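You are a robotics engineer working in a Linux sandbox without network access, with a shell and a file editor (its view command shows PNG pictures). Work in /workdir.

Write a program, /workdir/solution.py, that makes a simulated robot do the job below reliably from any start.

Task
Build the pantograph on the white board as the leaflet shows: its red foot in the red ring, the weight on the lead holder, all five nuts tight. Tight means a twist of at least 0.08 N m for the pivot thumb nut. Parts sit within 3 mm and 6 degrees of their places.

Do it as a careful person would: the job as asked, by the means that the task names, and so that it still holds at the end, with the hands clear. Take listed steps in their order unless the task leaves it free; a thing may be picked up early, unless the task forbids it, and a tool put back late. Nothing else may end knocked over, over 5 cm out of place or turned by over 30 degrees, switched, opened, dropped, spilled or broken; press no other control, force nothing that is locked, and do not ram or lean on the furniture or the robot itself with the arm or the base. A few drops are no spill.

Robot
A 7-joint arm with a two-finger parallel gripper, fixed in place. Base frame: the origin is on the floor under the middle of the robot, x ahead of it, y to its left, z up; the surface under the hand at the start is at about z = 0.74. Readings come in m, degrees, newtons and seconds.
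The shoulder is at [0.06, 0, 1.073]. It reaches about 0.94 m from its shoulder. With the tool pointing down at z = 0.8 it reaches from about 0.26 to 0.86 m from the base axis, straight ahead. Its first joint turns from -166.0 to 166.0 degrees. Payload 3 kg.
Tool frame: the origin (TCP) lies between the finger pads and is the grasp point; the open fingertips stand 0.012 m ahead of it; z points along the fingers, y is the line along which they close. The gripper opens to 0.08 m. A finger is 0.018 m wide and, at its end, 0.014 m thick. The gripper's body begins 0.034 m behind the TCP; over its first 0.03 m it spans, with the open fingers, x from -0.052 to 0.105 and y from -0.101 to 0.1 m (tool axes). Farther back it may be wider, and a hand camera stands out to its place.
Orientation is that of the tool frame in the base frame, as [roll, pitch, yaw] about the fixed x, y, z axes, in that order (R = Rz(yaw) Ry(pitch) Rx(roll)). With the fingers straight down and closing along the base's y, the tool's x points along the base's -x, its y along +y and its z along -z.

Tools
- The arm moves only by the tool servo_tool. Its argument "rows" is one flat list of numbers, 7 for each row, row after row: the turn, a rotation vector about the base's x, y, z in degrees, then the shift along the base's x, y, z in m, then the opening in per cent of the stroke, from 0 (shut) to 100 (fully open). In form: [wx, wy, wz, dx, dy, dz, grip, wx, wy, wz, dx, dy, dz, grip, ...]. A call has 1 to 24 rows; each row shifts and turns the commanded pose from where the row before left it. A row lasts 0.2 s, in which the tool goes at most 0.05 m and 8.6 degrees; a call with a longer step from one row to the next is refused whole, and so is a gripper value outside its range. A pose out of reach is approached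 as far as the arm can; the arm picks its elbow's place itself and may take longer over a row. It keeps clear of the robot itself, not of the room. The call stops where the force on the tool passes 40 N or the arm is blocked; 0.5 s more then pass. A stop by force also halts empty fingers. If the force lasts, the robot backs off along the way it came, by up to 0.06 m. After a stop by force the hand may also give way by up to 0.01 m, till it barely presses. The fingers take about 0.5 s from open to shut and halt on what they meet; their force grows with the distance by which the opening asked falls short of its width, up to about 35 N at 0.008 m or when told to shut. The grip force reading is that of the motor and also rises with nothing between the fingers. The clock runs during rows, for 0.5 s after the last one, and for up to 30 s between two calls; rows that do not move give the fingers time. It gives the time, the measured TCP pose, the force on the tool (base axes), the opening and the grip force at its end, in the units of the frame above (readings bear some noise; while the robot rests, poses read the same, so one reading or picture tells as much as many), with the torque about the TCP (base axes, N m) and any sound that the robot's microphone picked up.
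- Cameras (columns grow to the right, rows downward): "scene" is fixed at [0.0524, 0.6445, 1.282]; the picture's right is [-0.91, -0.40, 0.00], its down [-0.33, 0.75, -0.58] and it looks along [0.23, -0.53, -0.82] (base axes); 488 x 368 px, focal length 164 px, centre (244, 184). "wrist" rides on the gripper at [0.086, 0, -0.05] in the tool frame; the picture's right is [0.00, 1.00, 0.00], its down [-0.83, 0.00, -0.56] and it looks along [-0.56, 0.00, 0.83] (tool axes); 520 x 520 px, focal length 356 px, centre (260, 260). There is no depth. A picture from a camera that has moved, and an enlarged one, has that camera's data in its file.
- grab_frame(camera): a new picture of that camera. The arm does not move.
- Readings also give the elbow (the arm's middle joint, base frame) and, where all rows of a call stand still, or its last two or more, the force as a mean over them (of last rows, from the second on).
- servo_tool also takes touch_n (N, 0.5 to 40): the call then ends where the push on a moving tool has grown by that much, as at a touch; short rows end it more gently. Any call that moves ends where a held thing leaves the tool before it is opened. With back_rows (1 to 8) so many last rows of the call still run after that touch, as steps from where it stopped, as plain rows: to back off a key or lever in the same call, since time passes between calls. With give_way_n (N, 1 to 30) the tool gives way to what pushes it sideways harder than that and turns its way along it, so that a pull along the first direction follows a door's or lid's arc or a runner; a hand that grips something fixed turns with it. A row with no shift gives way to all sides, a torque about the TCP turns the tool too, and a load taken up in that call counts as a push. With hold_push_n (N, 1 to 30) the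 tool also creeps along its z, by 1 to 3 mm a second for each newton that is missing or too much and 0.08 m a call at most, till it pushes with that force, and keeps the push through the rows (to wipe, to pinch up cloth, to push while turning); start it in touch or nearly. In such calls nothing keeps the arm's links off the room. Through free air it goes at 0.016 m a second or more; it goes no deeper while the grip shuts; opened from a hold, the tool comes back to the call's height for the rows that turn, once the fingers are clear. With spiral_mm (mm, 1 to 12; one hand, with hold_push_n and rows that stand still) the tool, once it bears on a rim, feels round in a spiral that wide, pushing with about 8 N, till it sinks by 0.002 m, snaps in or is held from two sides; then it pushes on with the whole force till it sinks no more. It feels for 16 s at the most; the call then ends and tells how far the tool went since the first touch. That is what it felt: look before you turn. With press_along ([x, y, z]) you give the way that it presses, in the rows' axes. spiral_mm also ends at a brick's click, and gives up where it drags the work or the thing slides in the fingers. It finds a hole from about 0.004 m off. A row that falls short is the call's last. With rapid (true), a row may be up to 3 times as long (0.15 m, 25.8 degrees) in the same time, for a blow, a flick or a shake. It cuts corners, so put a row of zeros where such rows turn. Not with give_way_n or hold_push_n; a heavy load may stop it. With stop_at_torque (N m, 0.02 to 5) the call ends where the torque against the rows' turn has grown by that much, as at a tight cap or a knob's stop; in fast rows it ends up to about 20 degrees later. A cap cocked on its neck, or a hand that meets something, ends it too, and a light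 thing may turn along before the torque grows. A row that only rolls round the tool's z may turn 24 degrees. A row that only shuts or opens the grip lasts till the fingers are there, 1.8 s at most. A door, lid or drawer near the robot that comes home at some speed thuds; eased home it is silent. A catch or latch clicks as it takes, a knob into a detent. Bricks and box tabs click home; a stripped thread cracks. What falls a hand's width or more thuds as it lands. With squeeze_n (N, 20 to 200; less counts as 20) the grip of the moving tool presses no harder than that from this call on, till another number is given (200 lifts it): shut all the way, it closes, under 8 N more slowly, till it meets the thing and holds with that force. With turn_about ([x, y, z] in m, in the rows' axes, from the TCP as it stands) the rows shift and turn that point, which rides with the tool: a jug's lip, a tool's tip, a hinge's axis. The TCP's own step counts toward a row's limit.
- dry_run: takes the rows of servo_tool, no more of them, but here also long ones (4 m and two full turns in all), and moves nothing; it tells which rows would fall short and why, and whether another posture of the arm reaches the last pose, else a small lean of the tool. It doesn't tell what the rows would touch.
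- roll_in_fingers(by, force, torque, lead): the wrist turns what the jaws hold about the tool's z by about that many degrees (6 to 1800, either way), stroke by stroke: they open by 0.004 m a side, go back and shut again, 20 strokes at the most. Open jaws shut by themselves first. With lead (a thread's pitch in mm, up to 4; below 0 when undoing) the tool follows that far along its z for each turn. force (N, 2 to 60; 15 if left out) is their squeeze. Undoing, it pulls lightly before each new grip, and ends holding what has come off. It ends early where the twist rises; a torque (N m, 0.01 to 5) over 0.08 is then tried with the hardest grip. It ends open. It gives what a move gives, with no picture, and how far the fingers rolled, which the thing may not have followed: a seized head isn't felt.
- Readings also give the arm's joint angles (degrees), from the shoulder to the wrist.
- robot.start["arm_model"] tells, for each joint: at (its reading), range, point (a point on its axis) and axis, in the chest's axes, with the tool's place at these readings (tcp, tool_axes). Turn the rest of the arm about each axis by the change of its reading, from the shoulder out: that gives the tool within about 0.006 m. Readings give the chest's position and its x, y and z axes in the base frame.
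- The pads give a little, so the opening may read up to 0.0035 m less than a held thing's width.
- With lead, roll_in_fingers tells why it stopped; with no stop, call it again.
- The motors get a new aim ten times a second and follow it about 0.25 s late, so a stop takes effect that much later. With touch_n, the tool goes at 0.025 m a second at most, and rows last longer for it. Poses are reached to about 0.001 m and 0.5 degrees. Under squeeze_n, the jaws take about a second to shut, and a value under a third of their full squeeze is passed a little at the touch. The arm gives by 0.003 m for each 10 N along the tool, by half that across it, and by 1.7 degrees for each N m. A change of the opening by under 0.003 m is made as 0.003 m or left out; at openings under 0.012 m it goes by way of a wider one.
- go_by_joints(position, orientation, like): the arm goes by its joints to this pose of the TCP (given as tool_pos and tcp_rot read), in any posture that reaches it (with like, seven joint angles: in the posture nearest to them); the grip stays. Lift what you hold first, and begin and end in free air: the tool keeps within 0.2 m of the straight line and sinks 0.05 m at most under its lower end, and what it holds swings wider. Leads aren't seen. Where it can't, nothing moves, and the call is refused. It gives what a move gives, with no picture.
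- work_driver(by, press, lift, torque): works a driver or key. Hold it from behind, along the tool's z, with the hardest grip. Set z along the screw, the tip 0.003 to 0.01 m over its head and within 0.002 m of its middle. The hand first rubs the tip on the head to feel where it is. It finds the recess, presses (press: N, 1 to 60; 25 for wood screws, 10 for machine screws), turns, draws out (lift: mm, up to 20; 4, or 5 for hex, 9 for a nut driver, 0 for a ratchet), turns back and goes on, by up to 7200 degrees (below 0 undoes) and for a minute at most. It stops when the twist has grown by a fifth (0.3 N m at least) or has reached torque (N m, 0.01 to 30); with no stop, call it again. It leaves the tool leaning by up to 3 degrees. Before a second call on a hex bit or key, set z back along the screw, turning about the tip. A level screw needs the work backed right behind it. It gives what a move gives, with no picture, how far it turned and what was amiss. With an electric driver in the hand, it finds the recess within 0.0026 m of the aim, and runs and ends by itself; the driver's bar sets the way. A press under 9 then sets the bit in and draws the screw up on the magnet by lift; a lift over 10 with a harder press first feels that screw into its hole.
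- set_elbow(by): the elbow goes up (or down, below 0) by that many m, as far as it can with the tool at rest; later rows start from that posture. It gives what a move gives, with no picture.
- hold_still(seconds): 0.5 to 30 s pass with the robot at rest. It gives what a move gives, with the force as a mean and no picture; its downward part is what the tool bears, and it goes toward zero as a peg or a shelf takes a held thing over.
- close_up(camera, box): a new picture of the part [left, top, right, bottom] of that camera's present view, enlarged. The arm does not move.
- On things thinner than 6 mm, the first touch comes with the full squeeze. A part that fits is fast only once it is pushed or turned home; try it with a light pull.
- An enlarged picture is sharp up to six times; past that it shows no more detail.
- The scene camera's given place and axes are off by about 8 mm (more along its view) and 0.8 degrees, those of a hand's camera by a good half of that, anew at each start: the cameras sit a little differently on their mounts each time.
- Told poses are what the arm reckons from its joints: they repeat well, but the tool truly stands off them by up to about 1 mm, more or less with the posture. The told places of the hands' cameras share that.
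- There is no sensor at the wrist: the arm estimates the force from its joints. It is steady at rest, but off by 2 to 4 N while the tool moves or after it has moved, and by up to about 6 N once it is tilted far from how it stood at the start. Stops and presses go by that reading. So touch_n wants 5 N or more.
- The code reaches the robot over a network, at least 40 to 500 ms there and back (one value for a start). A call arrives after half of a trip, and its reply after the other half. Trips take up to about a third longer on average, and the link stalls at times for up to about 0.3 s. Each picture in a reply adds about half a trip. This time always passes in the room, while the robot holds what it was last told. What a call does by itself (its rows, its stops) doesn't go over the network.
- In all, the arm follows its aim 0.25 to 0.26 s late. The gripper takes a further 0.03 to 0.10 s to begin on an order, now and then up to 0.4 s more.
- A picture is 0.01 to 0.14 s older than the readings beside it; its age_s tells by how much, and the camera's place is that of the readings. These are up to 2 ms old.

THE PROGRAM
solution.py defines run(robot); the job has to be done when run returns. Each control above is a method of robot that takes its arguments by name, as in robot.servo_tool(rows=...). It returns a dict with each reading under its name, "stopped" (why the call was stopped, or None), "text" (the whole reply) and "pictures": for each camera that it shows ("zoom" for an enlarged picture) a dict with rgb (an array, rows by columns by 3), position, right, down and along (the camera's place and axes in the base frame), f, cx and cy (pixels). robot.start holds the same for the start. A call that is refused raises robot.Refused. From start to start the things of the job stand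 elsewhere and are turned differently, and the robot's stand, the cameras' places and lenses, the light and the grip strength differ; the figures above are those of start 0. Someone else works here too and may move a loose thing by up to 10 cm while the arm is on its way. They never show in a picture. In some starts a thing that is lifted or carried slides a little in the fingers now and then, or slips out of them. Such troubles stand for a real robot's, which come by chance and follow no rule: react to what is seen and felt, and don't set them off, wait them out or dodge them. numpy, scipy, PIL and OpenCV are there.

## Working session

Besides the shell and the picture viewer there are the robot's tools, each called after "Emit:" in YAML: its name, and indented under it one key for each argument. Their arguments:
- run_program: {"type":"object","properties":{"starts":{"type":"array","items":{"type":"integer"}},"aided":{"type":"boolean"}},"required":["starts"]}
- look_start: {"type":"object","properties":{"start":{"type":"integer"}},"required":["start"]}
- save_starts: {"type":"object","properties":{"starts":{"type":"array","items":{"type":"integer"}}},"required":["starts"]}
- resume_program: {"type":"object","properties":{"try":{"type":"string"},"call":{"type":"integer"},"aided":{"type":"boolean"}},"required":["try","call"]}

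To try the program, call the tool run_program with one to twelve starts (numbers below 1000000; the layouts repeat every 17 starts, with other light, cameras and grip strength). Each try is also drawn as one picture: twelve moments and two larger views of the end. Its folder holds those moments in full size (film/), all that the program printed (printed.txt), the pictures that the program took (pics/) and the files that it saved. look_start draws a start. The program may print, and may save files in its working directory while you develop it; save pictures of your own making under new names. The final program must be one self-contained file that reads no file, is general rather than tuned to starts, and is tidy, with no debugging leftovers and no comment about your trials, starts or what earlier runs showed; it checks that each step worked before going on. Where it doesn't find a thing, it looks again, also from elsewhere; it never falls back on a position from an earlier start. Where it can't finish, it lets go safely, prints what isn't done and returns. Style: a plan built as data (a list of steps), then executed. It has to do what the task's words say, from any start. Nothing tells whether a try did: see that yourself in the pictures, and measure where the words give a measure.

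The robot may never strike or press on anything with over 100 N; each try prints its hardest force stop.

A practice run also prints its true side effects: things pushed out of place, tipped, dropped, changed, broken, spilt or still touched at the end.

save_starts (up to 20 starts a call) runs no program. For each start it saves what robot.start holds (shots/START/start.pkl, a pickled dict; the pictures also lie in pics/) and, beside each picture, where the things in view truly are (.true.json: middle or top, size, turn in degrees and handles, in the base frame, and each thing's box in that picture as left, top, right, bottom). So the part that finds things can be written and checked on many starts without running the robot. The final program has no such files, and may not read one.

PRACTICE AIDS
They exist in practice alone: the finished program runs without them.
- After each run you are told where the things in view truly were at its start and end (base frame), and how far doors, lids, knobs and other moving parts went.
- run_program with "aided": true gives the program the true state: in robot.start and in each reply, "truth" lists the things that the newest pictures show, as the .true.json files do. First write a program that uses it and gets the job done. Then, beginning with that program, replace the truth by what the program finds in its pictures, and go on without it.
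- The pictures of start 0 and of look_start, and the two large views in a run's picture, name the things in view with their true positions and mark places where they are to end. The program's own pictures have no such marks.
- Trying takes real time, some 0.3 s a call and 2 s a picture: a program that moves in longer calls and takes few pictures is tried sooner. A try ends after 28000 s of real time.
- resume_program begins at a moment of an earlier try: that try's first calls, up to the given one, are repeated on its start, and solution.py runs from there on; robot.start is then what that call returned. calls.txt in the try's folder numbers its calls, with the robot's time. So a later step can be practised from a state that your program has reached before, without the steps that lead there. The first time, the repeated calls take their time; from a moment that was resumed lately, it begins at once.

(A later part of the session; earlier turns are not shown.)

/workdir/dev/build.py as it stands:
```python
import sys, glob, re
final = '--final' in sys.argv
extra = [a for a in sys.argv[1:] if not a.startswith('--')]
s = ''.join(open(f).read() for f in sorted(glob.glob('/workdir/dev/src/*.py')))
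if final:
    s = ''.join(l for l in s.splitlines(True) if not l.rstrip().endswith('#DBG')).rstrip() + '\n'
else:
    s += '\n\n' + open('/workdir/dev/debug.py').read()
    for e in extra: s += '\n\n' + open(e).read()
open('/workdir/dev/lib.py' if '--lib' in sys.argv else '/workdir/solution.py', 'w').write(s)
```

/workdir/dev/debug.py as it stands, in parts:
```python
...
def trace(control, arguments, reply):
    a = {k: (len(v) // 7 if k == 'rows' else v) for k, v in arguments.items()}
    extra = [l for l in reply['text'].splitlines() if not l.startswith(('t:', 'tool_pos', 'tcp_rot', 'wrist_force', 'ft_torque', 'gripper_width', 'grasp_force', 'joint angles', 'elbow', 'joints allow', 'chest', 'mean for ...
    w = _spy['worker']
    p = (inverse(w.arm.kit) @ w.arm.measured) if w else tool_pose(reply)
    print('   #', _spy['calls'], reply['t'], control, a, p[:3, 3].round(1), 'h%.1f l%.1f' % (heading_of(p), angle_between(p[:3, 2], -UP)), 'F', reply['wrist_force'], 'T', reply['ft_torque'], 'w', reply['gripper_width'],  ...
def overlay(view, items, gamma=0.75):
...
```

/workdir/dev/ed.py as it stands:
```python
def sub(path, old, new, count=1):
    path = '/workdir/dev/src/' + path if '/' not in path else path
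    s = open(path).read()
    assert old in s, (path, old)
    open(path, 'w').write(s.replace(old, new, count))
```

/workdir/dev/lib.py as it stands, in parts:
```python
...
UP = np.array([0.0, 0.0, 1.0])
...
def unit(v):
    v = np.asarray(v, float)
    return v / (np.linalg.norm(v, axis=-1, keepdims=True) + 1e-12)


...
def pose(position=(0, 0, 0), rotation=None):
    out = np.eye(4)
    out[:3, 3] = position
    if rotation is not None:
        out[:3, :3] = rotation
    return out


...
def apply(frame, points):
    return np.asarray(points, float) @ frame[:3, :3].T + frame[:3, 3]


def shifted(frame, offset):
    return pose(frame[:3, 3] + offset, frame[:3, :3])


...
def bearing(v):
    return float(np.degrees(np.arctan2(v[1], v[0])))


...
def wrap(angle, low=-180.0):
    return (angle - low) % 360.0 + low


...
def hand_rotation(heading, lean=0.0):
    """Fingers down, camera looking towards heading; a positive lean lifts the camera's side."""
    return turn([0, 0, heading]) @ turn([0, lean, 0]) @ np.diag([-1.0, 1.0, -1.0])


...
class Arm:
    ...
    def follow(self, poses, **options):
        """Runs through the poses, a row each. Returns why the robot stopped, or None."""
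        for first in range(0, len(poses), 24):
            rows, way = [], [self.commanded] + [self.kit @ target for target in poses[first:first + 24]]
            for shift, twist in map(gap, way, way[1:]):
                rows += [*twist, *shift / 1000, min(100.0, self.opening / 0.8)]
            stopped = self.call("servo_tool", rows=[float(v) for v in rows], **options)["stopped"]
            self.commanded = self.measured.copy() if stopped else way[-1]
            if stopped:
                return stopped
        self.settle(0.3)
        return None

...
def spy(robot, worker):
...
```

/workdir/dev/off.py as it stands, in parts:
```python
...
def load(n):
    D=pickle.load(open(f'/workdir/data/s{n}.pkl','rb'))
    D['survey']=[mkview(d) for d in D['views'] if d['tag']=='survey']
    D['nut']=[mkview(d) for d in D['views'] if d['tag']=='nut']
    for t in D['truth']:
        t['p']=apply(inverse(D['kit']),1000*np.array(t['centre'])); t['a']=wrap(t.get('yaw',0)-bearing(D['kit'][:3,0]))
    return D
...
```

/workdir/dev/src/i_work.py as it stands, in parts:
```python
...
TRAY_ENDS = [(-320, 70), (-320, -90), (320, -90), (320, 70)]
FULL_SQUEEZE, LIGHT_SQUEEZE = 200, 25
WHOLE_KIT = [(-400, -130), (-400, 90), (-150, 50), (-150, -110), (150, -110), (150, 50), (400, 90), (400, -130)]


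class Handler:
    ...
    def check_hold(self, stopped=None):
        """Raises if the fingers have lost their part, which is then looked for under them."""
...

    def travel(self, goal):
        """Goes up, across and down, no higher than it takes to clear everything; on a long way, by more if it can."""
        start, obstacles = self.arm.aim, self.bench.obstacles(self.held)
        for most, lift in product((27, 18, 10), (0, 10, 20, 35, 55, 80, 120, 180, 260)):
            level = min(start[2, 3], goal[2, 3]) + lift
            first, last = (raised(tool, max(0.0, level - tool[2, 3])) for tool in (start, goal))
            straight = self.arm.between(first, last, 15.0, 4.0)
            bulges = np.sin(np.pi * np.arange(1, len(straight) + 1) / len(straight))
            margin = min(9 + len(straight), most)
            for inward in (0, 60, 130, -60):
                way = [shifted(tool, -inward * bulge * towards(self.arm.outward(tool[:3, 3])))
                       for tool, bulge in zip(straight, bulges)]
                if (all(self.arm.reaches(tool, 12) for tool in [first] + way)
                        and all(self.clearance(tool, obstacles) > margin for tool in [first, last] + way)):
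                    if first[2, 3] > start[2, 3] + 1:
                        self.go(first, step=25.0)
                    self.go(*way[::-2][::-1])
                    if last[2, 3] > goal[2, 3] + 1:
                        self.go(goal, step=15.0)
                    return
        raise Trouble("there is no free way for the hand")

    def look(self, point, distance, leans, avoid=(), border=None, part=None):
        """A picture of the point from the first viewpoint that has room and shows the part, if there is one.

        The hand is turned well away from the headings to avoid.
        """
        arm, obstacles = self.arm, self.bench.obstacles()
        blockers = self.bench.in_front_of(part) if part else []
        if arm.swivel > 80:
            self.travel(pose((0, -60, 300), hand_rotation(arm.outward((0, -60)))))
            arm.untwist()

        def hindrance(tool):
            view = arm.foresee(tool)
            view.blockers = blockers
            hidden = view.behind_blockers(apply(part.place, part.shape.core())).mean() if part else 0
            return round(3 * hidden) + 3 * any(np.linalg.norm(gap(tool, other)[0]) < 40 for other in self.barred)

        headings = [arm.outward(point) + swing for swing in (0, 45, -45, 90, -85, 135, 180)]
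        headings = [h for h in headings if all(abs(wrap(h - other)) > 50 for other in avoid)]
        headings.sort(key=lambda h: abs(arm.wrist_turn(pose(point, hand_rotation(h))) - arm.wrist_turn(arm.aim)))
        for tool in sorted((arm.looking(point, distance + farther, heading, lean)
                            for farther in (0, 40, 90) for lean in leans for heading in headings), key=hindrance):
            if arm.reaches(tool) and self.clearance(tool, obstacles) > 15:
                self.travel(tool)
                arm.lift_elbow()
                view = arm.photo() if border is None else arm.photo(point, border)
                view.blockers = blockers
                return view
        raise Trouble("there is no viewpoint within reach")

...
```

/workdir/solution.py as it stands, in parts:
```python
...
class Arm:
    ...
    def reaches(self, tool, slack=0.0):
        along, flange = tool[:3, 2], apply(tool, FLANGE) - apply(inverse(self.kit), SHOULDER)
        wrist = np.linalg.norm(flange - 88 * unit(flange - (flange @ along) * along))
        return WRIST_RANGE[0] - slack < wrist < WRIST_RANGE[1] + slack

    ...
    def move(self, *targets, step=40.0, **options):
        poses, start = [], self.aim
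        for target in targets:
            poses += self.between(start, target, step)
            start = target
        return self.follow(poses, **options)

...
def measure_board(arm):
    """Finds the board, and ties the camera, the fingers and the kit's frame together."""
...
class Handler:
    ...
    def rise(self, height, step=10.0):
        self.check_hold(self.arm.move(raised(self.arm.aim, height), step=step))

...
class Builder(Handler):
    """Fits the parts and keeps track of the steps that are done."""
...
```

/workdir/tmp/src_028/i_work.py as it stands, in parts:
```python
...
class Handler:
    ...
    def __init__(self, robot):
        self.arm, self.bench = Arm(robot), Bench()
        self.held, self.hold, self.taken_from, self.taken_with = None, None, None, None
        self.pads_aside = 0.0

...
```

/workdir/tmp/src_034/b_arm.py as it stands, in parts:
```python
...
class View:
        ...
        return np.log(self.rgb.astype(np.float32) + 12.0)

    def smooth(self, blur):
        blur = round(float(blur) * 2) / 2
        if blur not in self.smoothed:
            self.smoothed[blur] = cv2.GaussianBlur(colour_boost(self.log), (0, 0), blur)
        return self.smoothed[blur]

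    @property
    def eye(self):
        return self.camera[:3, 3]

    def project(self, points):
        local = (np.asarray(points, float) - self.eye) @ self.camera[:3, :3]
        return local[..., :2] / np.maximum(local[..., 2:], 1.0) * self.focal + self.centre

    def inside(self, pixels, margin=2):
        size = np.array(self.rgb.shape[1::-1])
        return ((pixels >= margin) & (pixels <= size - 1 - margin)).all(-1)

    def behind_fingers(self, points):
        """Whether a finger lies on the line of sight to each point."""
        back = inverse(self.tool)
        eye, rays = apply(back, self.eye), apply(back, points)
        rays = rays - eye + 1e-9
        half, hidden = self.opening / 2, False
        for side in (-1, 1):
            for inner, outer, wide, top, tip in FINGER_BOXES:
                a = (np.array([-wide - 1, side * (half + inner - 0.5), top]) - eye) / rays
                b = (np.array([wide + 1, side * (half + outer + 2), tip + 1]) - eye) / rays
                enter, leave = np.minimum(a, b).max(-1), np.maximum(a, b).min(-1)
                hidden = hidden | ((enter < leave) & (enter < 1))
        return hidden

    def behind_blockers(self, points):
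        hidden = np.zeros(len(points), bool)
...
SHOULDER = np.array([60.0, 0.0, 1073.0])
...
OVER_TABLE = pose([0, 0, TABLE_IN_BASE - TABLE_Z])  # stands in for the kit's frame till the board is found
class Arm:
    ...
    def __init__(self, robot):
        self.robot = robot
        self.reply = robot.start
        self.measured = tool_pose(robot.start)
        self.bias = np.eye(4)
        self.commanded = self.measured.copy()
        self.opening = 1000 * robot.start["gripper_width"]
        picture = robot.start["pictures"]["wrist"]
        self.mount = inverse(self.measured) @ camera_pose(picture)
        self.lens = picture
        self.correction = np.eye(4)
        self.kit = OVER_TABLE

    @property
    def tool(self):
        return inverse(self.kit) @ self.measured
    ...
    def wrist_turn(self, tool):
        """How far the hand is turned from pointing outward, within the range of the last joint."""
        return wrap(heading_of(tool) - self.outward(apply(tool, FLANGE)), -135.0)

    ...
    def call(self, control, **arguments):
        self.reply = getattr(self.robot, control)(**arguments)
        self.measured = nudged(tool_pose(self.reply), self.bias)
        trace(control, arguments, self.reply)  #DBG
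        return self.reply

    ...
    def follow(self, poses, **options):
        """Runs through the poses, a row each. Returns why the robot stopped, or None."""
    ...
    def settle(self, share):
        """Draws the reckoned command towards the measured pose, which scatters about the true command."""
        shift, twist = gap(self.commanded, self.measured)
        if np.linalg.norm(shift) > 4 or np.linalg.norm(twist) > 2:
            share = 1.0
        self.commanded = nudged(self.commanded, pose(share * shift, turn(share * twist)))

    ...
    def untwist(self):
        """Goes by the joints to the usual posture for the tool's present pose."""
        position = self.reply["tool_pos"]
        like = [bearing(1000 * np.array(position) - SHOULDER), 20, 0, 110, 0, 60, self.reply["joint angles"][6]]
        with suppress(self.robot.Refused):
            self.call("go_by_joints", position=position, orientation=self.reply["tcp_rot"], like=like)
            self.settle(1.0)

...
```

```bash
cd /workdir; sed -n 683,752p runs/035_start108/trace.txt | sed "s/ T \[[^]]*\]//; s/servo_tool //; s/  */ /g" | cut -c1-230
```

```text
STEP nut tight on the right stud
 # 618 935.8 {'rows': 1} [ 4.5 106.1 87.8] h-114.3 l0.2 F [-1.2, 3.4, 0.3] w 0.0795 0.0 q 20 19 -154 
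 # 619 938.9 {'rows': 12} [353.9 121.8 81.6] h-123.5 l29.7 F [-2.2, 1.0, -2.2] w 0.0795 0.2 q 2 10 -166 
 # 621 944.8 {'rows': 24} [384.8 140.5 60.8] h-258.7 l22.2 F [-0.2, 2.3, 2.4] w 0.0795 0.1 q 8 0 -62 
121 inspect nut fit 0.88 at [378.7 155.2 -10. ] yaw 0.00 tilt 0.0 ERR [ 0.7 -1.2 0.1] tilt 0 turn 59.0
RESTAGE nut 24.0 27 [0. 0. 0.]
 # 623 947.0 {'rows': 1} [383.7 141.5 61.8] h-258.4 l22.2 F [0.2, 3.5, 1.2] w 0.0374 0.1 q 8 0 -62 
 # 624 948.3 {'rows': 3} [378.6 167.8 90.6] h89.7 l27.1 F [-0.9, 0.2, -0.6] w 0.0374 0.0 q 11 -2 -51 
122 before grasp nut fit 0.92 at [378.7 155.4 -10.3] yaw 0.00 tilt 0.2 d [-0. 0.25 -0.31] [-0.15 0.01 0. ] ERR [ 0.7 -0.9 -0.2] tilt 0 turn 59.0
 # 626 950.0 {'rows': 3} [378.9 155.4 30.7] h89.9 l27.1 F [0.6, 2.2, -0.1] w 0.0374 0.1 q 10 0 -54 
 # 627 950.8 {'rows': 1} [379.2 155.8 19.6] h90.0 l26.7 F [0.3, 1.2, -1.3] w 0.0374 0.1 q 10 0 -54 
 # 628 952.5 {'rows': 5, 'touch_n': 8} [379.2 155.6 6.2] h89.9 l26.7 F [-0.7, 2.8, 0.6] w 0.0374 0.0 q 10 0 -54 
 # 629 953.8 {'rows': 1, 'squeeze_n': 200} [379.1 155.8 5.6] h89.9 l26.7 F [0.1, 3.0, -0.3] w 0.0217 23.1 q 10 0 -54 
 # 630 955.1 {'rows': 3} [379.1 155.4 23.8] h89.9 l26.7 F [-1.5, 1.5, 0.2] w 0.0217 23.0 q 10 0 -54 
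123 in hand nut fit 0.85 at [378.3 156.1 8.3] yaw 89.88 tilt 1.2 d [ 1.6 -0.03 0.84] [ 1.1 -0.4 0.05] ERR [0.5 1.1 0.4] tilt 1 turn 69.0
 # 632 957.3 {'rows': 3} [377.9 154.7 77.7] h89.8 l26.7 F [-1.3, 3.0, -0.1] w 0.0217 23.0 q 11 -2 -53 
 # 633 962.8 {'rows': 24} [-189.6 -18.6 77.6] h64.1 l26.8 F [-0.5, -0.8, -2.2] w 0.0217 22.8 q 58 15 -70 
 # 634 965.0 {'rows': 3} [-272.4 10. 77.8] h60.6 l26.7 F [-2.2, 3.2, -1.7] w 0.0217 23.2 q 88 -20 -106 out of reach, approached as far as the arm can: row 3 (row 3: joint 5, 6 at its end (1 is at the shoulder); short by 0.013 m an
TROUBLE the hand did not get there: out of reach
STEP nut tight on the right stud
 # 635 967.0 {'rows': 4} [-272.9 9.1 92.7] h60.6 l26.9 F [-1.1, 2.4, -1.4] w 0.0217 23.3 q 88 -19 -106 out of reach, approached as far as the arm can: row 3 (row 3: joint 5, 6 at its end (1 is at the shoulder); short by 0.009 m an
TROUBLE the hand has no room to fit the nut
STEP nut tight on the right stud
 # 636 968.0 {'rows': 2} [-272.1 7.3 101.5] h61.2 l27.5 F [-1.3, 1.5, -1.1] w 0.0217 22.5 q 89 -20 -106 out of reach, approached as far as the arm can: row 2 (row 2: joint 5, 6 at its end (1 is at the shoulder); short by 0.008 m a
 # 637 969.5 {'rows': 3} [-285.4 14.6 24.7] h60.1 l26.6 F [-1.0, 1.4, -3.3] w 0.0217 22.4 q 83 -10 -93 
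 # 638 971.8 {'rows': 7, 'touch_n': 6} [-285.2 14.6 8. ] h60.0 l26.5 F [0.1, 0.5, -0.6] w 0.0217 23.4 q 82 -7 -89 stopped in row 7: the force on the tool changed by as much as was asked; the commanded pose now lies on the row's li
 # 639 972.8 {'rows': 1} [-285.2 14.6 8. ] h60.0 l26.5 F [0.1, 0.2, -1.1] w 0.0316 0.0 q 82 -7 -89 
 # 640 975.2 {'rows': 5} [-285.2 14.4 52.2] h60.1 l26.4 F [-1.5, 1.0, 0.4] w 0.0316 0.1 q 88 -19 -105 
 # 641 976.5 {'rows': 1} [-285.3 14.3 53. ] h60.1 l26.4 F [-1.9, 1.6, 0.1] w 0.08 0.1 q 88 -19 -105 
 # 642 978.2 {'rows': 2} [-283.7 12.3 60. ] h60.1 l26.3 F [0.8, 1.5, -0.5] w 0.08 0.0 q 88 -19 -105 out of reach, approached as far as the arm can: row 1 (row 1: joint 5, 6 at its end (1 is at the shoulder); short by 0.01 m and 1.
TROUBLE the hand did not get there: out of reach
STEP nut tight on the right stud
 # 643 979.5 {'rows': 5} [-282.7 12.4 80.1] h60.6 l27.0 F [-1.8, 2.7, -0.4] w 0.08 0.0 q 89 -19 -105 out of reach, approached as far as the arm can: row 3 (row 3: joint 5, 6 at its end (1 is at the shoulder); short by 0.011 m and 
 # 644 980.3 {'rows': 1} [-282.7 12.3 80. ] h60.6 l27.0 F [-1.9, 2.7, -0.5] w 0.08 0.0 q 89 -19 -105 
 # 645 981.2 {'rows': 11} [-264.4 10.8 87.6] h62.1 l23.9 F [-1.2, 1.8, -0.4] w 0.08 0.0 q 82 -14 -111 out of reach, approached as far as the arm can: row 1 (row 1: joint 5, 6 at its end (1 is at the shoulder); short by 0.01 m and 
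TROUBLE the hand did not get there: out of reach
STEP nut tight on the right stud
 # 646 982.5 {'rows': 3} [-263.4 10.3 101.6] h62.0 l24.5 F [-0.1, 2.7, -1.8] w 0.08 0.0 q 82 -14 -110 out of reach, approached as far as the arm can: row 3 (row 3: joint 5, 6 at its end (1 is at the shoulder); short by 0.009 m and
 # 647 983.4 {'rows': 1} [-263.4 10.3 101.6] h62.0 l24.5 F [-0.2, 3.0, -1.6] w 0.08 0.1 q 82 -14 -110 
 # 648 984.3 {'rows': 8} [-262.4 10. 100.5] h62.3 l24.0 F [-0.6, 1.1, -0.6] w 0.08 0.0 q 81 -13 -111 out of reach, approached as far as the arm can: row 1 (row 1: joint 5, 6 at its end (1 is at the shoulder); short by 0.003 m and 
TROUBLE the hand did not get there: out of reach
STEP nut tight on the right stud
 # 649 985.2 {'rows': 1} [-262.8 10. 100.1] h62.3 l24.0 F [0.4, 1.1, -0.4] w 0.08 0.1 q 81 -13 -111 
 # 650 986.4 {'rows': 19} [-264.1 9.6 98.9] h67.4 l21.5 F [0.6, 1.4, -0.7] w 0.08 0.0 q 75 -8 -119 out of reach, approached as far as the arm can: row 2 (row 2: joint 5, 6 at its end (1 is at the shoulder); short by 0.003 m and 3.
TROUBLE the hand did not get there: out of reach
STEP nut tight on the right stud
 # 651 987.6 {'rows': 2} [-263.8 9.1 108.7] h67.3 l21.4 F [-1.2, 0.5, 0.3] w 0.08 0.0 q 75 -7 -119 
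 # 652 988.6 {'rows': 1} [-263.9 8.8 108.6] h67.3 l21.8 F [-2.2, 0.7, 0.3] w 0.08 0.0 q 75 -7 -119 
 # 653 989.6 {'rows': 12} [-263.8 8.9 108.6] h67.3 l21.8 F [-1.9, 0.7, 0.2] w 0.08 0.0 q 75 -7 -119 out of reach, approached as far as the arm can: row 1 (row 1: joint 5, 6 at its end (1 is at the shoulder); short by 0.003 m and 6
TROUBLE the hand did not get there: out of reach
STEP nut tight on the right stud
 # 654 990.5 {'rows': 1} [-263.8 8.9 108.6] h67.3 l21.8 F [-2.0, 0.8, 0.2] w 0.08 0.0 q 75 -7 -119 
 # 655 991.8 {'rows': 24} [-242.7 4.7 117.1] h83.3 l18.2 F [-0.2, 0.9, -1.1] w 0.08 0.0 q 59 7 -141 out of reach, approached as far as the arm can: row 3 (row 3: joint 5, 6 at its end (1 is at the shoulder); short by 0.005 m and 3
 # 656 994.0 {'rows': 7} [-184.9 -3.7 142.9] h-233.0 l26.9 F [0.0, 2.6, 1.1] w 0.08 0.0 q 15 49 -177 
TROUBLE the hand did not get there: out of reach
STEP nut tight on the right stud
 # 657 994.9 {'rows': 1} [-185. -3.8 142.6] h-233.0 l26.9 F [-0.1, 2.9, 1.0] w 0.08 0.1 q 15 49 -177 
 # 658 996.6 {'rows': 12} [-202.4 3. 138. ] h-235.3 l18.5 F [0.9, 1.2, 0.3] w 0.08 0.0 q 39 23 -192 out of reach, approached as far as the arm can: row 3 (row 3: joint 5, 6 at its end (1 is at the shoulder); short by 0.014 m and 7
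TROUBLE the hand did not get there: out of reach
STEP nut tight on the right stud
 # 659 997.4 {'rows': 1} [-202.4 2.9 137.9] h-235.3 l18.5 F [0.9, 1.5, 0.3] w 0.08 0.0 q 39 23 -192 
 # 660 999.4 {'rows': 18} [-210.3 -2.2 132.1] h-230.6 l18.1 F [0.9, 2.7, -1.0] w 0.08 0.0 q 39 24 -194 out of reach, approached as far as the arm can: row 6 (row 6: joint 5, 6 at its end (1 is at the shoulder); short by 0.006 m an
TROUBLE the hand did not get there: out of reach
```

```bash
cd /workdir; sed -n 1,237p dev/src/h_plan.py
```

```text
# ---------------------------------------------------------------------------------------------
# Choosing where the hand goes
# ---------------------------------------------------------------------------------------------

FLOOR_GAP = 1.3
LEANS = (0, 12, -12, 22, -20, 32, -27, 42, 50)
LEAN_RANGES = ((-38, 54), (-33, 50), (-28, 46), (-22, 42), (-12, 36))


@dataclass(eq=False)
class Grasp:
    tool: np.ndarray
    opening: float
    width: float           # of what the pads close on
    cost: float
    way_out: tuple = None  # the level shift that takes the part from under the bars


def crowding(arm, tool, opening, obstacles):
    """The cost of a pose: endless where the hand cannot go, small where it has room."""
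    if not arm.reaches(tool):
        return np.inf
    free, lean = room(tool, hand_boxes(opening), obstacles), angle_between(tool[:3, 2], -UP)
    if free[:4].min() < 0.4 or free[4:].min() < 3 or (lean > 15 and not comes_down(tool, opening, obstacles)):
        return np.inf
    return (np.exp(-free[:4] / 2.5).sum() + np.exp(-free[4:] / 6).sum() + lean / 60
            + (abs(arm.wrist_turn(tool) - 45) / 150) ** 4)


def comes_down(tool, opening, obstacles):
    """Whether the fingers pass all obstacles on their way down to the pose."""
    return all(room(raised(tool, lift), hand_boxes(opening)[:4], obstacles).min() > 0.4 for lift in (0, 8, 16))


def above_floor(tool, opening):
    """The pose, lifted if the fingertips would not clear the floor."""
    tips = apply(tool, corners_of(hand_boxes(opening)[:4])).reshape(-1, 3)
    return raised(tool, max(0.0, FLOOR_GAP - (tips[:, 2] - floor_at(tips)).min()))


def round_holds(part, any_way):
    """Where the pads can close on a round part: their line, the point between them, their offset, width and cost."""
    shape, axis = part.shape, part.place[:3, 2]
    level = unit(np.cross(axis, UP if 1 < part.tilt < 179 else (1, 0, 0)))
    waists = [(shape.middle[2], shape.width, 0.0)]
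    if shape is HOLDER and any_way:
        waists += [(34, shape.width, 0.3), (18, shape.width, 0.6), (68, 8.0, 0.8)]
    for closing in (turn(angle * axis) @ level for angle in range(0, 360, 15)):
        for height, width, cost in waists * bool(abs(closing[2]) < 0.3):
            yield closing, apply(part.place, (0, 0, height)), 0, width, cost + 3 * abs(closing[2])


def bar_holds(part, any_way):
    """The same for a bar: across its breadth or, only to turn or move it, on a pin or on its faces."""
    shape, (length, breadth, axis) = part.shape, part.place[:3, :3].T
    for side in (-1, 1):
        if part.tilt < 40:
            for offset, cost in ((18, 0), (12, 0.2), (24, 0.3), (0, 0.6), (36, 0.8)):
                point = apply(part.place, (PITCH / 2 + side * offset, 0, BAR_THICK / 2))
                yield side * breadth, point, 0, shape.width, cost
                if abs(breadth[2]) > 0.1:
                    yield side * levelled(np.cross(length, UP)), point, 0, shape.width, cost + 3 * abs(breadth[2])
        if any_way:
            for x, radius, low, high in (drum for drum in shape.drums if (drum[3] > 0) == (part.tilt < 135)):
                point = apply(part.place, (x, 0, high - 3.5 if high > 0 else low))
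                cost = abs(x - shape.middle[0]) / 120 + 2 * (part.tilt < 40)
                for aside in (0, -3, 3, -6, 6):
                    yield side * length, point, aside, 2 * radius, cost + abs(aside) / 12
            for offset in (0, -30, 30) * bool(abs(axis[2]) < 0.6):
                yield side * levelled(axis), part.middle + offset * length + 4 * UP, 0, BAR_THICK, abs(offset) / 100


def grasps(part, leans, any_way=False):
    """The grasps by which the part can be fitted, or any by which it can be moved."""
    shape, outside = part.shape, part.outside
    for closing, point, aside, width, cost in (bar_holds if shape.slabs else round_holds)(part, any_way):
        usual = width == shape.width
        upward = part.place[:3, 2] if shape.slabs and usual else UP
        down = unit((closing @ upward) * closing - upward)
        for lean in leans:
            along = turn(lean * closing) @ down
            axes = np.array([np.cross(closing, along), closing, along]).T
            overreach = max(0.0, FINGERTIP * np.sin(np.radians(lean)) - 9 * np.cos(np.radians(lean)))
            tool = pose(point + shape.grip * UP - overreach * levelled(along) + aside * levelled(axes[:, 0]), axes)
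            for spare, tight in ((13, 0), (7, 0.4)) if usual else ((20, 0), (10, 0.4)):
                lifted = above_floor(tool, width + spare)
                x, _, z = apply(inverse(lifted), point)
                if abs(x) < 8 and z < 11.6 and (usual or comes_down(lifted, width + spare, outside)):
                    yield Grasp(lifted, width + spare, width, cost + tight + 0.15 * (lifted[2, 3] - tool[2, 3]))


def squeezes(bar):
    """Grasps with which the hand could swing a fitted bar, the farther from its pivot the better."""
    for share in (0.75, 0.65, 0.3):
        point = apply(bar.place, (2 * share * bar.shape.middle[0], 0, BAR_THICK / 2 + bar.shape.grip))
        for swing in (0, 180):
            for lean in LEANS[:5]:
                tool = pose(point, hand_rotation(bearing(bar.place[:3, 0]) + swing, lean))
                yield Grasp(above_floor(tool, 42), 42, bar.shape.width, 3 * (1 - share))


def slides(part, grasp, obstacles):
    """The level shifts along which the part and the closed hand pass all obstacles."""
    outside, others = part.outside, cKDTree(obstacles)
    least = min(2.5, others.query(outside)[0].min() - 1)
    for angle in range(0, 360, 30):
        for shift in np.outer(np.arange(3, 73, 3), towards(heading_of(grasp.tool) + angle)):
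            if (others.query(outside + shift)[0].min() < least
                    or room(shifted(grasp.tool, shift + UP), hand_boxes(grasp.width), obstacles).min() < 0.4):
                break
            yield shift


def way_out(part, grasp, bars, obstacles):
    """The least level shift that takes a gripped part from under the bars, or None."""
    outside = part.outside
    if part.shape.slabs or not any(bar.roofs(outside, 0.7) for bar in bars):
        return np.zeros(3)
    shifts = [shift for shift in slides(part, grasp, obstacles)
              if not any(bar.roofs(outside + shift, 3) for bar in bars)]
    return min(shifts, key=np.linalg.norm, default=None)


def rake(arm, part, obstacles):
    """How the closed fingertips could press on a round part and draw it into the open, or None."""
    outside, others = part.outside, cKDTree(obstacles[obstacles[:, 2] > part.outside[:, 2].min() + 1, :2])
    freest = outside[others.query(outside[:, :2])[0].argmax()] - part.middle
    options = []
    for distance in np.arange(0, np.linalg.norm(freest[:2]) + 6, 2):
        point = part.middle + distance * levelled(freest)
        point[2] = outside[np.linalg.norm((outside - point)[:, :2], axis=1) < 9, 2].max() + FINGERTIP
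        options += [(pose(point, hand_rotation(heading)), distance / 5) for heading in range(0, 360, 10)]
    cost, tool = best_of(arm, options, 0.0, obstacles)
    if tool is None:
        return None
    grasp = Grasp(tool, 0.0, 0.0, cost)
    grasp.way_out = max(slides(part, grasp, obstacles), default=None, key=lambda shift: (
        min(others.query((part.middle + freest / 2 + shift)[:2])[0], 45) - 0.2 * np.linalg.norm(shift)))
    return None if grasp.way_out is None else grasp


def placings(shape, goal, hold):
    """Tool poses that put the held part at the goal, turned any way that its shape allows."""
    if shape.slabs:
        turns = [np.eye(4)] + [flat_pose((PITCH, 0), 0, 180)] * (shape is SHORT_DARK)
    elif angle_between(hold[:3, 2], -UP) > shape.most_lean:
        turns = []
    else:
        turns = [flat_pose((0, 0), 0, angle) for angle in range(0, 360, 15)]
    return [(goal @ change @ inverse(hold), 0.0) for change in turns]


def free_places(arm, part, obstacles):
    """Spots and bearings that leave the part room all round, in easy reach: on the tray or, for a bar, anywhere."""
    shape = part.shape
    spots = plane_grid((0, 0), (405, 135), 0.0, 15 if shape.slabs else 10).reshape(-1, 3)
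    spots = spots[bool(shape.slabs) | (np.abs(spots[:, 0]) > BOARD_HALF[0] + 25)]
    raised_points = cKDTree(obstacles[obstacles[:, 2] > TRAY_Z + 1, :2])
    far = np.linalg.norm(apply(arm.kit, spots)[:, :2] - SHOULDER[:2], axis=1)
    effort = 0.03 * np.linalg.norm(spots - part.middle, axis=1) + 0.4 * np.maximum(far - 640, 420 - far).clip(0)
    places = []
    for yaw in range(0, 180, 30):
        lines = spots[:, None] + np.outer(np.linspace(-0.45, 0.45, 13), shape.size * towards(yaw))
        free = raised_points.query(lines[..., :2])[0].min(1).clip(0, 70)
        merit = free - effort - 2 * np.ptp(floor_at(lines), axis=1)
        places.append((merit.max(), spots[merit.argmax(), :2], yaw))
    best = max(merit for merit, _, _ in places)
    return [(spot, yaw, (best - merit) / 15) for merit, spot, yaw in places if merit > best - 15]


def set_downs(arm, shape, places, hold):
    """Tool poses that put the held part down in one of the places, and the cost of how each leaves it lying."""
    length, upward = hold[:3, 2 if shape is HOLDER else 0], hold[:3, 2]
    on_edge = abs(upward[1]) > 0.7
    if shape is HOLDER or on_edge:
        upward = np.cross(length, (0, 1, 0)) * -np.sign(length[0])
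    level = np.degrees(np.arctan2(upward[0], -upward[2]))
    for lean in {float(np.clip(level, low, high)) for low, high in LEAN_RANGES}:
        for bank in (0, -20, 20) if on_edge else (0,):
            rotation = hand_rotation(0, lean) @ turn([bank, 0, 0])
            lengthwise = bearing(rotation @ length) if shape not in DISCS else 0.0
            for spot, yaw, cost in places:
                for swing in (0, 180):
                    tool = pose(rotation=turn((yaw + swing - lengthwise) * UP) @ rotation)
                    tool = shifted(tool, [*spot, 0] - apply(tool @ hold, shape.middle))
                    tool, axis = raised(tool, under_floor(shape, tool @ hold) + 0.3), (tool @ hold)[:3, 2]
                    tilt = angle_between(axis, UP)
                    awry = (abs(tilt - 90) / 10 if shape is HOLDER
                            else min(tilt, 20) / 6 + tilt / 25 + 3 * (tilt > 45) + 3 * (on_edge and tilt > 80)
                            + max(0, tilt - 92) / 2)
                    averted = (tilt > 45) * max(0.0, 2 * axis @ towards(arm.outward(spot)) + 0.5)
                    yield above_floor(tool, (BAR_THICK if on_edge else shape.width) + 10), cost + awry + averted


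def best_of(arm, options, opening, obstacles):
    """The cost and the pose of the best among pairs of a pose and its own cost."""
    best = (np.inf, None)
    for tool, cost in sorted(options, key=lambda option: option[1]):
        if cost >= best[0]:
            break
        best = min(best, (cost + crowding(arm, tool, opening, obstacles), tool), key=lambda option: option[0])
    return best


def choose_grasp(arm, bench, part, options, endings=None):
    """The grasp that does best, together with one of the endings that it allows if there are any, or None."""
    obstacles, bars = bench.obstacles(part), [other for other in bench.believed(part) if other.shape.slabs]
    takes = [(grasp.cost + crowding(arm, grasp.tool, grasp.opening, obstacles), grasp) for grasp in options]
    best, chosen = np.inf, None
    for cost, grasp in sorted(takes, key=lambda take: take[0]):
        if cost >= best - 0.3:
            break
        if endings:
            cost += best_of(arm, endings(inverse(grasp.tool) @ part.place), grasp.width + 8, obstacles)[0]
        if cost < best:
            grasp.way_out = way_out(part, grasp, bars, obstacles)
            if grasp.way_out is not None:
                best, chosen = cost, grasp
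    return chosen


def centred(shape, hold):
    """The hold once the pads have centred the part; a round part's y axis is laid along their line."""
    across = np.array([0.0, np.sign(hold[1, 1]) if shape.slabs else 1.0, 0.0])
    axis = unit(hold[:3, 2] * [1, 0, 1])
    rotation = np.array([np.cross(across, axis), across, axis]).T
    point = apply(inverse(hold), (0, 0, 0)) * [1, 0, 0] if shape.slabs else np.array(shape.middle, float)
    return squared(shape, pose(apply(hold, point) * [1, 0, 1] - rotation @ point, rotation))


def squared(shape, hold):
    """The hold, with a flat round part that is all but square to the fingers taken as just so."""
    if shape in DISCS and angle_between(hold[:3, 2], -UP) < 3:
        return pose(hold[:3, 3], hand_rotation(0))
    return hold
```

```bash
cd /workdir; grep -c go_by_joints runs/03[0-5]*/trace.txt 2>/dev/null | grep -v ':0' | head -20; grep -n 'barred\|untwist' dev/src/*.py; grep -h go_by_joints runs/0[23]*/trace.txt | cut -c1-330 | head -5; sed -n 1,60p dev/src/g_bench.py
```

```text
runs/030_start55/trace.txt:1
runs/030_start66/trace.txt:1
runs/030_start80/trace.txt:1
runs/031_start60/trace.txt:1
runs/031_start63/trace.txt:1
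runs/031_start66/trace.txt:1
runs/033_start83/trace.txt:1
runs/033_start84/trace.txt:1
runs/033_start88/trace.txt:1
runs/033_start91/trace.txt:1
runs/033_start94/trace.txt:1
runs/035_start100/trace.txt:1
runs/035_start111/trace.txt:1
runs/035_start113/trace.txt:1
dev/src/b_arm.py:209:    def untwist(self):
dev/src/i_work.py:16:        self.pads_aside, self.barred = 0.0, []
dev/src/i_work.py:39:            self.barred.append(targets[-1])
dev/src/i_work.py:82:            arm.untwist()
dev/src/i_work.py:88:            return round(3 * hidden) + 3 * any(np.linalg.norm(gap(tool, other)[0]) < 40 for other in self.barred)
   # 709 1284.3 go_by_joints {'position': [0.3965, 0.283, 1.0592], 'orientation': [-179.6, 0.5, -139.9], 'like': [40.06418453182122, 20, 0, 110, 0, 60, 19.1]} [ -0.1 -60.  299.4] h85.4 l0.8 F [0.7, 1.1, -1.8] T [-0.03, 0.15, 0.12] w 0.0801 0.1 q 39 2 0 
   # 758 1418.4 go_by_joints {'position': [0.504, 0.2474, 1.0593], 'orientation': [180.0, -0.1, -151.5], 'like': [29.126867035113555, 20, 0, 110, 0, 60, 6.6]} [  0.2 -58.5 300. ] h73.6 l0.3 F [-2.2, -0.8, -0.1] T [0.21, -0.15, -0.21] w 0.0798 0.1 q 23 6 0 
   # 925 1403.1 go_by_joints {'position': [0.4311, 0.3195, 1.0577], 'orientation': [-179.6, 0.0, -139.2], 'like': [40.726934733604736, 20, 0, 110, 0, 60, 12.2]} [ -0.1 -60.1 299.3] h85.7 l0.4 F [-2.7, 0.5, 0.3] T [-0.08, -0.28, -0.1] w 0.0799 0.1 q 38 3 0 
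   # 809 1394.0 go_by_joints {'position': [0.3958, 0.2829, 1.0594], 'orientation': [-179.7, 0.5, -139.7], 'like': [40.11299016507848, 20, 0, 110, 0, 60, 20.0]} [ -0.7 -59.6 299.5] h85.6 l0.7 F [-1.3, 0.0, -1.8] T [-0.05, -0.21, 0.14] w 0.0801 0.1 q 38 2 0 
   # 886 1525.8 go_by_joints {'position': [0.4322, 0.2475, 1.0596], 'orientation': [179.9, 0.3, -146.3], 'like': [33.62251854941111, 20, 0, 110, 0, 60, 18.9]} [  0.2 -61.1 300.7] h78.7 l0.2 F [1.7, 2.2, -0.8] T [-0.1, 0.12, 0.06] w 0.08 0.1 q 32 2 -1 
# ---------------------------------------------------------------------------------------------
# What lies where, and how much room it leaves
# ---------------------------------------------------------------------------------------------

STOCK = {LONG_DARK: 1, LONG_PALE: 1, SHORT_DARK: 1, SHORT_PALE: 1, HOLDER: 1, WEIGHT: 1, WASHER: 4, NUT: 5}
JUST_HANDLED, CONFIRMED, GOOD_FIT = 3.0, 2.0, 0.62
LEAST_SCORE = {"pale": 0.6, "dark": 0.6, "blue": 0.3, "grey": 0.7, "black": 0.7, "brass": 0.5}

# What is fixed to the kit's tray and board: middle, half size and top.
STAND = np.array([-315.0, 110.0])
PEGS = [np.array([-385.0, y]) for y in (-105, -45, 15, 75)]
PEG_SHOULDER = -2.0
STAND_BODY = Shape("stand", (0, 0, 6), drums=((0, 12.5, TRAY_Z, 23),))
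FIXTURES = [((-250, -95), (20, 5), -2), ((250, -80), (20, 5), 11), ((250, 75), (20, 5), 11),
            ((315, -25), (20, 5), 2), ((315, -95), (20, 5), 2), ((-201, 0), (6, 18), 0), ((201, 0), (6, 18), 0),
            (STAND, (12, 12), 23), (POST, (9, 9), 8), (POST, (2.5, 2.5), 20), (RING, (8, 8), 4),
            *[(peg, (3, 3), 3) for peg in PEGS]]
WRIST_BOXES = [((-27, -101, -100), (27, 101, -34)), ((-52, -22, -100), (0, 22, -46)),
               ((0, -25, -100), (98, 25, -48)), ((0, -25, -100), (113, 25, -58)), ((-55, -55, -260), (55, 55, -100))]


def hand_boxes(opening):
    half = opening / 2
    fingers = [((-wide, half + inner, top), (wide, half + outer, tip)) for inner, outer, wide, top, tip in FINGER_BOXES]
    others = [((low[0], -high[1], low[2]), (high[0], -low[1], high[2])) for low, high in fingers]
    return np.array(fingers + others + WRIST_BOXES, float)


def corners_of(boxes):
    picks = np.array([[i, j, k] for i in (0, 1) for j in (0, 1) for k in (0, 1)], bool)
    return np.where(picks, boxes[:, None, 1], boxes[:, None, 0])


def fixed_points():
    points = [box_points((x - a, y - b, TRAY_Z), (x + a, y + b, top), 4.0) for (x, y), (a, b), top in FIXTURES]
    for (a, b), z in ((BOARD_HALF, 0.0), (TRAY_HALF, TRAY_Z)):
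        points += [np.linspace((s * a, -b, z), (s * a, b, z), 60) for s in (-1, 1)]
        points += [np.linspace((-a, s * b, z), (a, s * b, z), 150) for s in (-1, 1)]
    return np.concatenate(points)


def room_around(points):
    """Distance to the wall and to the space behind the tray, which is left to the leaflet and whatever lies there."""
    x, y, z = np.moveaxis(points, -1, 0)
    leaflet = np.max([0.9 * (176 + 0.5 * (z - TABLE_Z) - y), z - 260, x - 290, -380 - x], 0)
    return np.min([leaflet, np.maximum(186 - y, z - 25), x - WALL_X], 0)


def room(frame, boxes, obstacles):
    """For each box that rides on the frame, its distance to the floor or the nearest obstacle."""
    corners = apply(frame, corners_of(boxes))
    free = np.minimum(corners[..., 2] - floor_at(corners), room_around(corners)).min(1)
    local = apply(inverse(frame), obstacles)
    local = local[((local > boxes[:, 0].min(0) - 30) & (local < boxes[:, 1].max(0) + 30)).all(1)]
    outside = np.maximum(np.maximum(boxes[:, None, 0] - local, local - boxes[:, None, 1]), 0)
    return np.minimum(free, np.sqrt((outside ** 2).sum(-1).min(1, initial=900.0)))


@dataclass(eq=False)
class Part:
```

```bash
cd /workdir; rm -rf tmp/src_035; cp -r dev/src tmp/src_035; PYTHONPATH=dev python3 - <<'E'
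from ed import sub
sub('b_arm.py', '''    def untwist(self):
        """Goes by the joints to the usual posture for the tool's present pose."""
        position = self.reply["tool_pos"]
        like = [bearing(1000 * np.array(position) - SHOULDER), 20, 0, 110, 0, 60, self.reply["joint angles"][6]]
        with suppress(self.robot.Refused):
            self.call("go_by_joints", position=position, orientation=self.reply["tcp_rot"], like=like)
            self.settle(1.0)
''', '''    @property
    def flipped(self):
        """Whether the wrist is rolled over and bent backwards, where its joints soon come to their ends."""
        roll, bend = self.reply["joint angles"][4:6]
        return abs(roll) > 90 and bend < 0

    def take_usual_posture(self, point):
        """Goes by the joints till the hand hangs upright at the point, with the elbow up."""
        point = apply(self.kit, point)
        outward = bearing(point - SHOULDER)
        with suppress(self.robot.Refused):
            self.call("go_by_joints", position=[float(v) for v in point / 1000],
                      orientation=[180.0, 0.0, wrap(outward + 180)], like=[outward, 20, 0, 110, 0, 60, 0])
            self.settle(1.0)

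    def has_missed(self, tool):
        """Whether the arm has failed to get to such a pose, at any height."""
        return any(np.linalg.norm(shift[:2]) < 40 and np.linalg.norm(twist) < 40
                   for shift, twist in (gap(tool, other) for other in self.missed))
''')
sub('b_arm.py', '''        self.kit = OVER_TABLE

''', '''        self.kit = OVER_TABLE
        self.missed = []

''')
sub('h_plan.py', '''            + (abs(arm.wrist_turn(tool) - 45) / 150) ** 4)''', '''            + (abs(arm.wrist_turn(tool) - 45) / 150) ** 4 + 2 * arm.has_missed(tool))''')
sub('i_work.py', '''        self.pads_aside, self.barred = 0.0, []''', '''        self.pads_aside = 0.0''')
sub('i_work.py', '''self.barred.append(targets[-1])''', '''self.arm.missed.append(targets[-1])''')
sub('i_work.py', '''3 * any(np.linalg.norm(gap(tool, other)[0]) < 40 for other in self.barred)''', '''3 * arm.has_missed(tool)''')
sub('i_work.py', '''            self.travel(pose((0, -60, 300), hand_rotation(arm.outward((0, -60)))))
            arm.untwist()
''', '''            self.untwist()
''')
sub('i_work.py', '''    def travel(self, goal):
        """Goes up, across and down, no higher than it takes to clear everything; on a long way, by more if it can."""
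''', '''    def untwist(self):
        """Edges up into the free air over the board, as far as a cramped arm can, and mends its posture there."""
        arm = self.arm
        for _ in range(20):
            way = FREE_AIR - arm.tool[:3, 3]
            if np.linalg.norm(way) > 45:
                self.check_hold(arm.follow([shifted(arm.aim, 45 * (UP if way[2] > 100 else unit(way)))]))
        arm.take_usual_posture(FREE_AIR)
        self.check_hold()

    def travel(self, goal):
        """Goes up, across and down, no higher than it takes to clear everything; on a long way, by more if it can."""
        if self.arm.flipped:
            self.untwist()
''')
sub('i_work.py', '''FULL_SQUEEZE, LIGHT_SQUEEZE = 200, 25
''', '''FULL_SQUEEZE, LIGHT_SQUEEZE = 200, 25
FREE_AIR = np.array([0.0, -60.0, 300.0])
''')
E
sed -i "s/for k in (0, 2, 6)\]/for k in range(7)]/" dev/debug.py; sed -i 's/s\/ q -\\?\[0-9\]\* -\\?\[0-9\]\* -\\?\[0-9\]\*\/\/;/s\/ q\\( -\\?[0-9]\\+\\)*\/\/;/' dev/tr.sh; cat dev/tr.sh
python3 - <<'E'
import pickle, numpy as np
np.set_printoptions(suppress=True)
print(pickle.load(open('/workdir/runs/035_start108/r001.pkl','rb'))['kit'].round(5).tolist())
E
head -12 runs/035_start108/trace.txt | cut -c1-200
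```

```text
#!/bin/bash
# usage: tr.sh RUN_startS 'from-regex' nlines [all]
awk "/$2/{f=1} f" runs/$1/trace.txt | grep -v set_elbow | { [ -n "$4" ] && cat || grep -v '^   #'; } | sed "s/ T \[[^]]*\]//; s/servo_tool //; s/ q\( -\?[0-9]\+\)*//; s/{'rows': /{/; s/  */ /g" | cut -c1-${W:-150} | head -$3
[[0.70731, 0.7069, 0.0, 509.15393], [-0.7069, 0.70731, 0.0, 324.55799], [0.0, 0.0, 1.0, 759.09679], [0.0, 0.0, 0.0, 1.0]]
STEP board found and measured
   # 1 0.8 servo_tool {'rows': 1} [366.7 400.5 227.8] h-0.1 l0.0 F [-0.1, 0.1, -0.2] T [-0.01, -0.01, -0.01] w 0.08 0.1 q 52 1 53 
outline 0.87
calibrated [np.float64(1.0)] [0.25]
   # 3 5.0 servo_tool {'rows': 8} [  1.9   7.2 193.2] h80.6 l25.0 F [2.4, 4.7, 0.2] T [-0.55, 0.05, 0.21] w 0.08 0.1 q 39 -4 -1 
outline 0.88
calibrated [np.float64(0.89)] [0.62]
   # 5 9.8 servo_tool {'rows': 12} [103.   -0.6 183.6] h-3.9 l20.2 F [1.1, 2.5, -1.3] T [-0.22, 0.03, 0.07] w 0.08 0.2 q 33 -14 53 
   # 7 13.5 servo_tool {'rows': 14} [102.  -45.3 137.4] h81.2 l0.2 F [-0.4, 3.0, -0.8] T [-0.25, -0.26, -0.01] w 0.08 0.0 q 33 -9 -14 
   # 9 15.6 servo_tool {'rows': 6} [-118.5  -55.   113.1] h80.8 l9.9 F [-0.8, -0.3, -1.0] T [0.01, -0.29, -0.06] w 0.08 0.0 q 51 -3 19 
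   # 11 19.4 servo_tool {'rows': 14} [-61.4  -5.1 160.7] h-188.6 l9.6 F [0.1, 2.1, -1.2] T [-0.39, -0.19, 0.01] w 0.08 0.0 q 40 4 -71 
   # 13 22.9 servo_tool {'rows': 13} [ -2.3  -8.6 193.1] h-103.6 l25.0 F [-1.6, 1.9, -0.1] T [-0.33, -0.27, -0.23] w 0.08 0.0 q 24 10 -164 
```

```bash
cd /workdir; cat > tmp/x_flip.py <<'E'
def run(robot):
    b = Builder(robot); spy(robot, b); arm = b.arm
    measure_board(arm)
    def q(tag): print(tag, arm.tool[:3, 3].round(), np.round(arm.reply['joint angles']), 'FLIPPED' * arm.flipped, 't', arm.reply['t'])
    P = lambda x, y, z, h, l: pose((x, y, z), hand_rotation(h, l))
    cases = [[P(378, 140, 110, 90, -27), P(-190, -19, 110, 64, -27), P(-285, 14, 110, 60, -27)],
             [P(378, 140, 110, 90, -27), P(-190, -19, 110, 64, -27), P(-300, -60, 110, 60, -27), P(-300, -60, 110, 60, 0)],
             [P(300, 100, 110, 250, 32), P(-100, -100, 110, 250, 32), P(-300, -100, 110, 250, 32)],
             [P(-200, 100, 120, 130, -27), P(100, -100, 110, 110, -27), P(300, -120, 110, 110, -27)],
             [P(-200, 100, 120, 290, 32), P(100, -100, 110, 290, 32), P(300, -120, 110, 290, 32), P(300, -120, 110, 290, 0)]]
    for k, case in enumerate(cases):
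        print('CASE', k, file=_log); print('CASE', k)
        b.untwist(); q('rest')
        for p in case:
            if arm.reaches(p): arm.move(p); q('  at')
        if not arm.flipped:
            r = arm.reply; j = list(r['joint angles']); j[4] = 150 * (1 if j[4] > 0 else -1); j[5] = -20; j[6] = wrap(j[6] + 180, -209)
            b.rise(120, 40); r = arm.reply
            try:
                arm.call('go_by_joints', position=r['tool_pos'], orientation=r['tcp_rot'], like=j); arm.settle(1.0); q('  forced')
            except robot.Refused as e:
                print('  refused', str(e)[:200])
        try:
            b.travel(P(-155, -75, 120, 100, 0)); q('  travelled')
        except Trouble as e:
            q('  TROUBLE %s' % e)
    b.untwist()
E
python3 dev/build.py tmp/x_flip.py; python3 -c "import ast;ast.parse(open('solution.py').read())"
```

```text
(no output)
```

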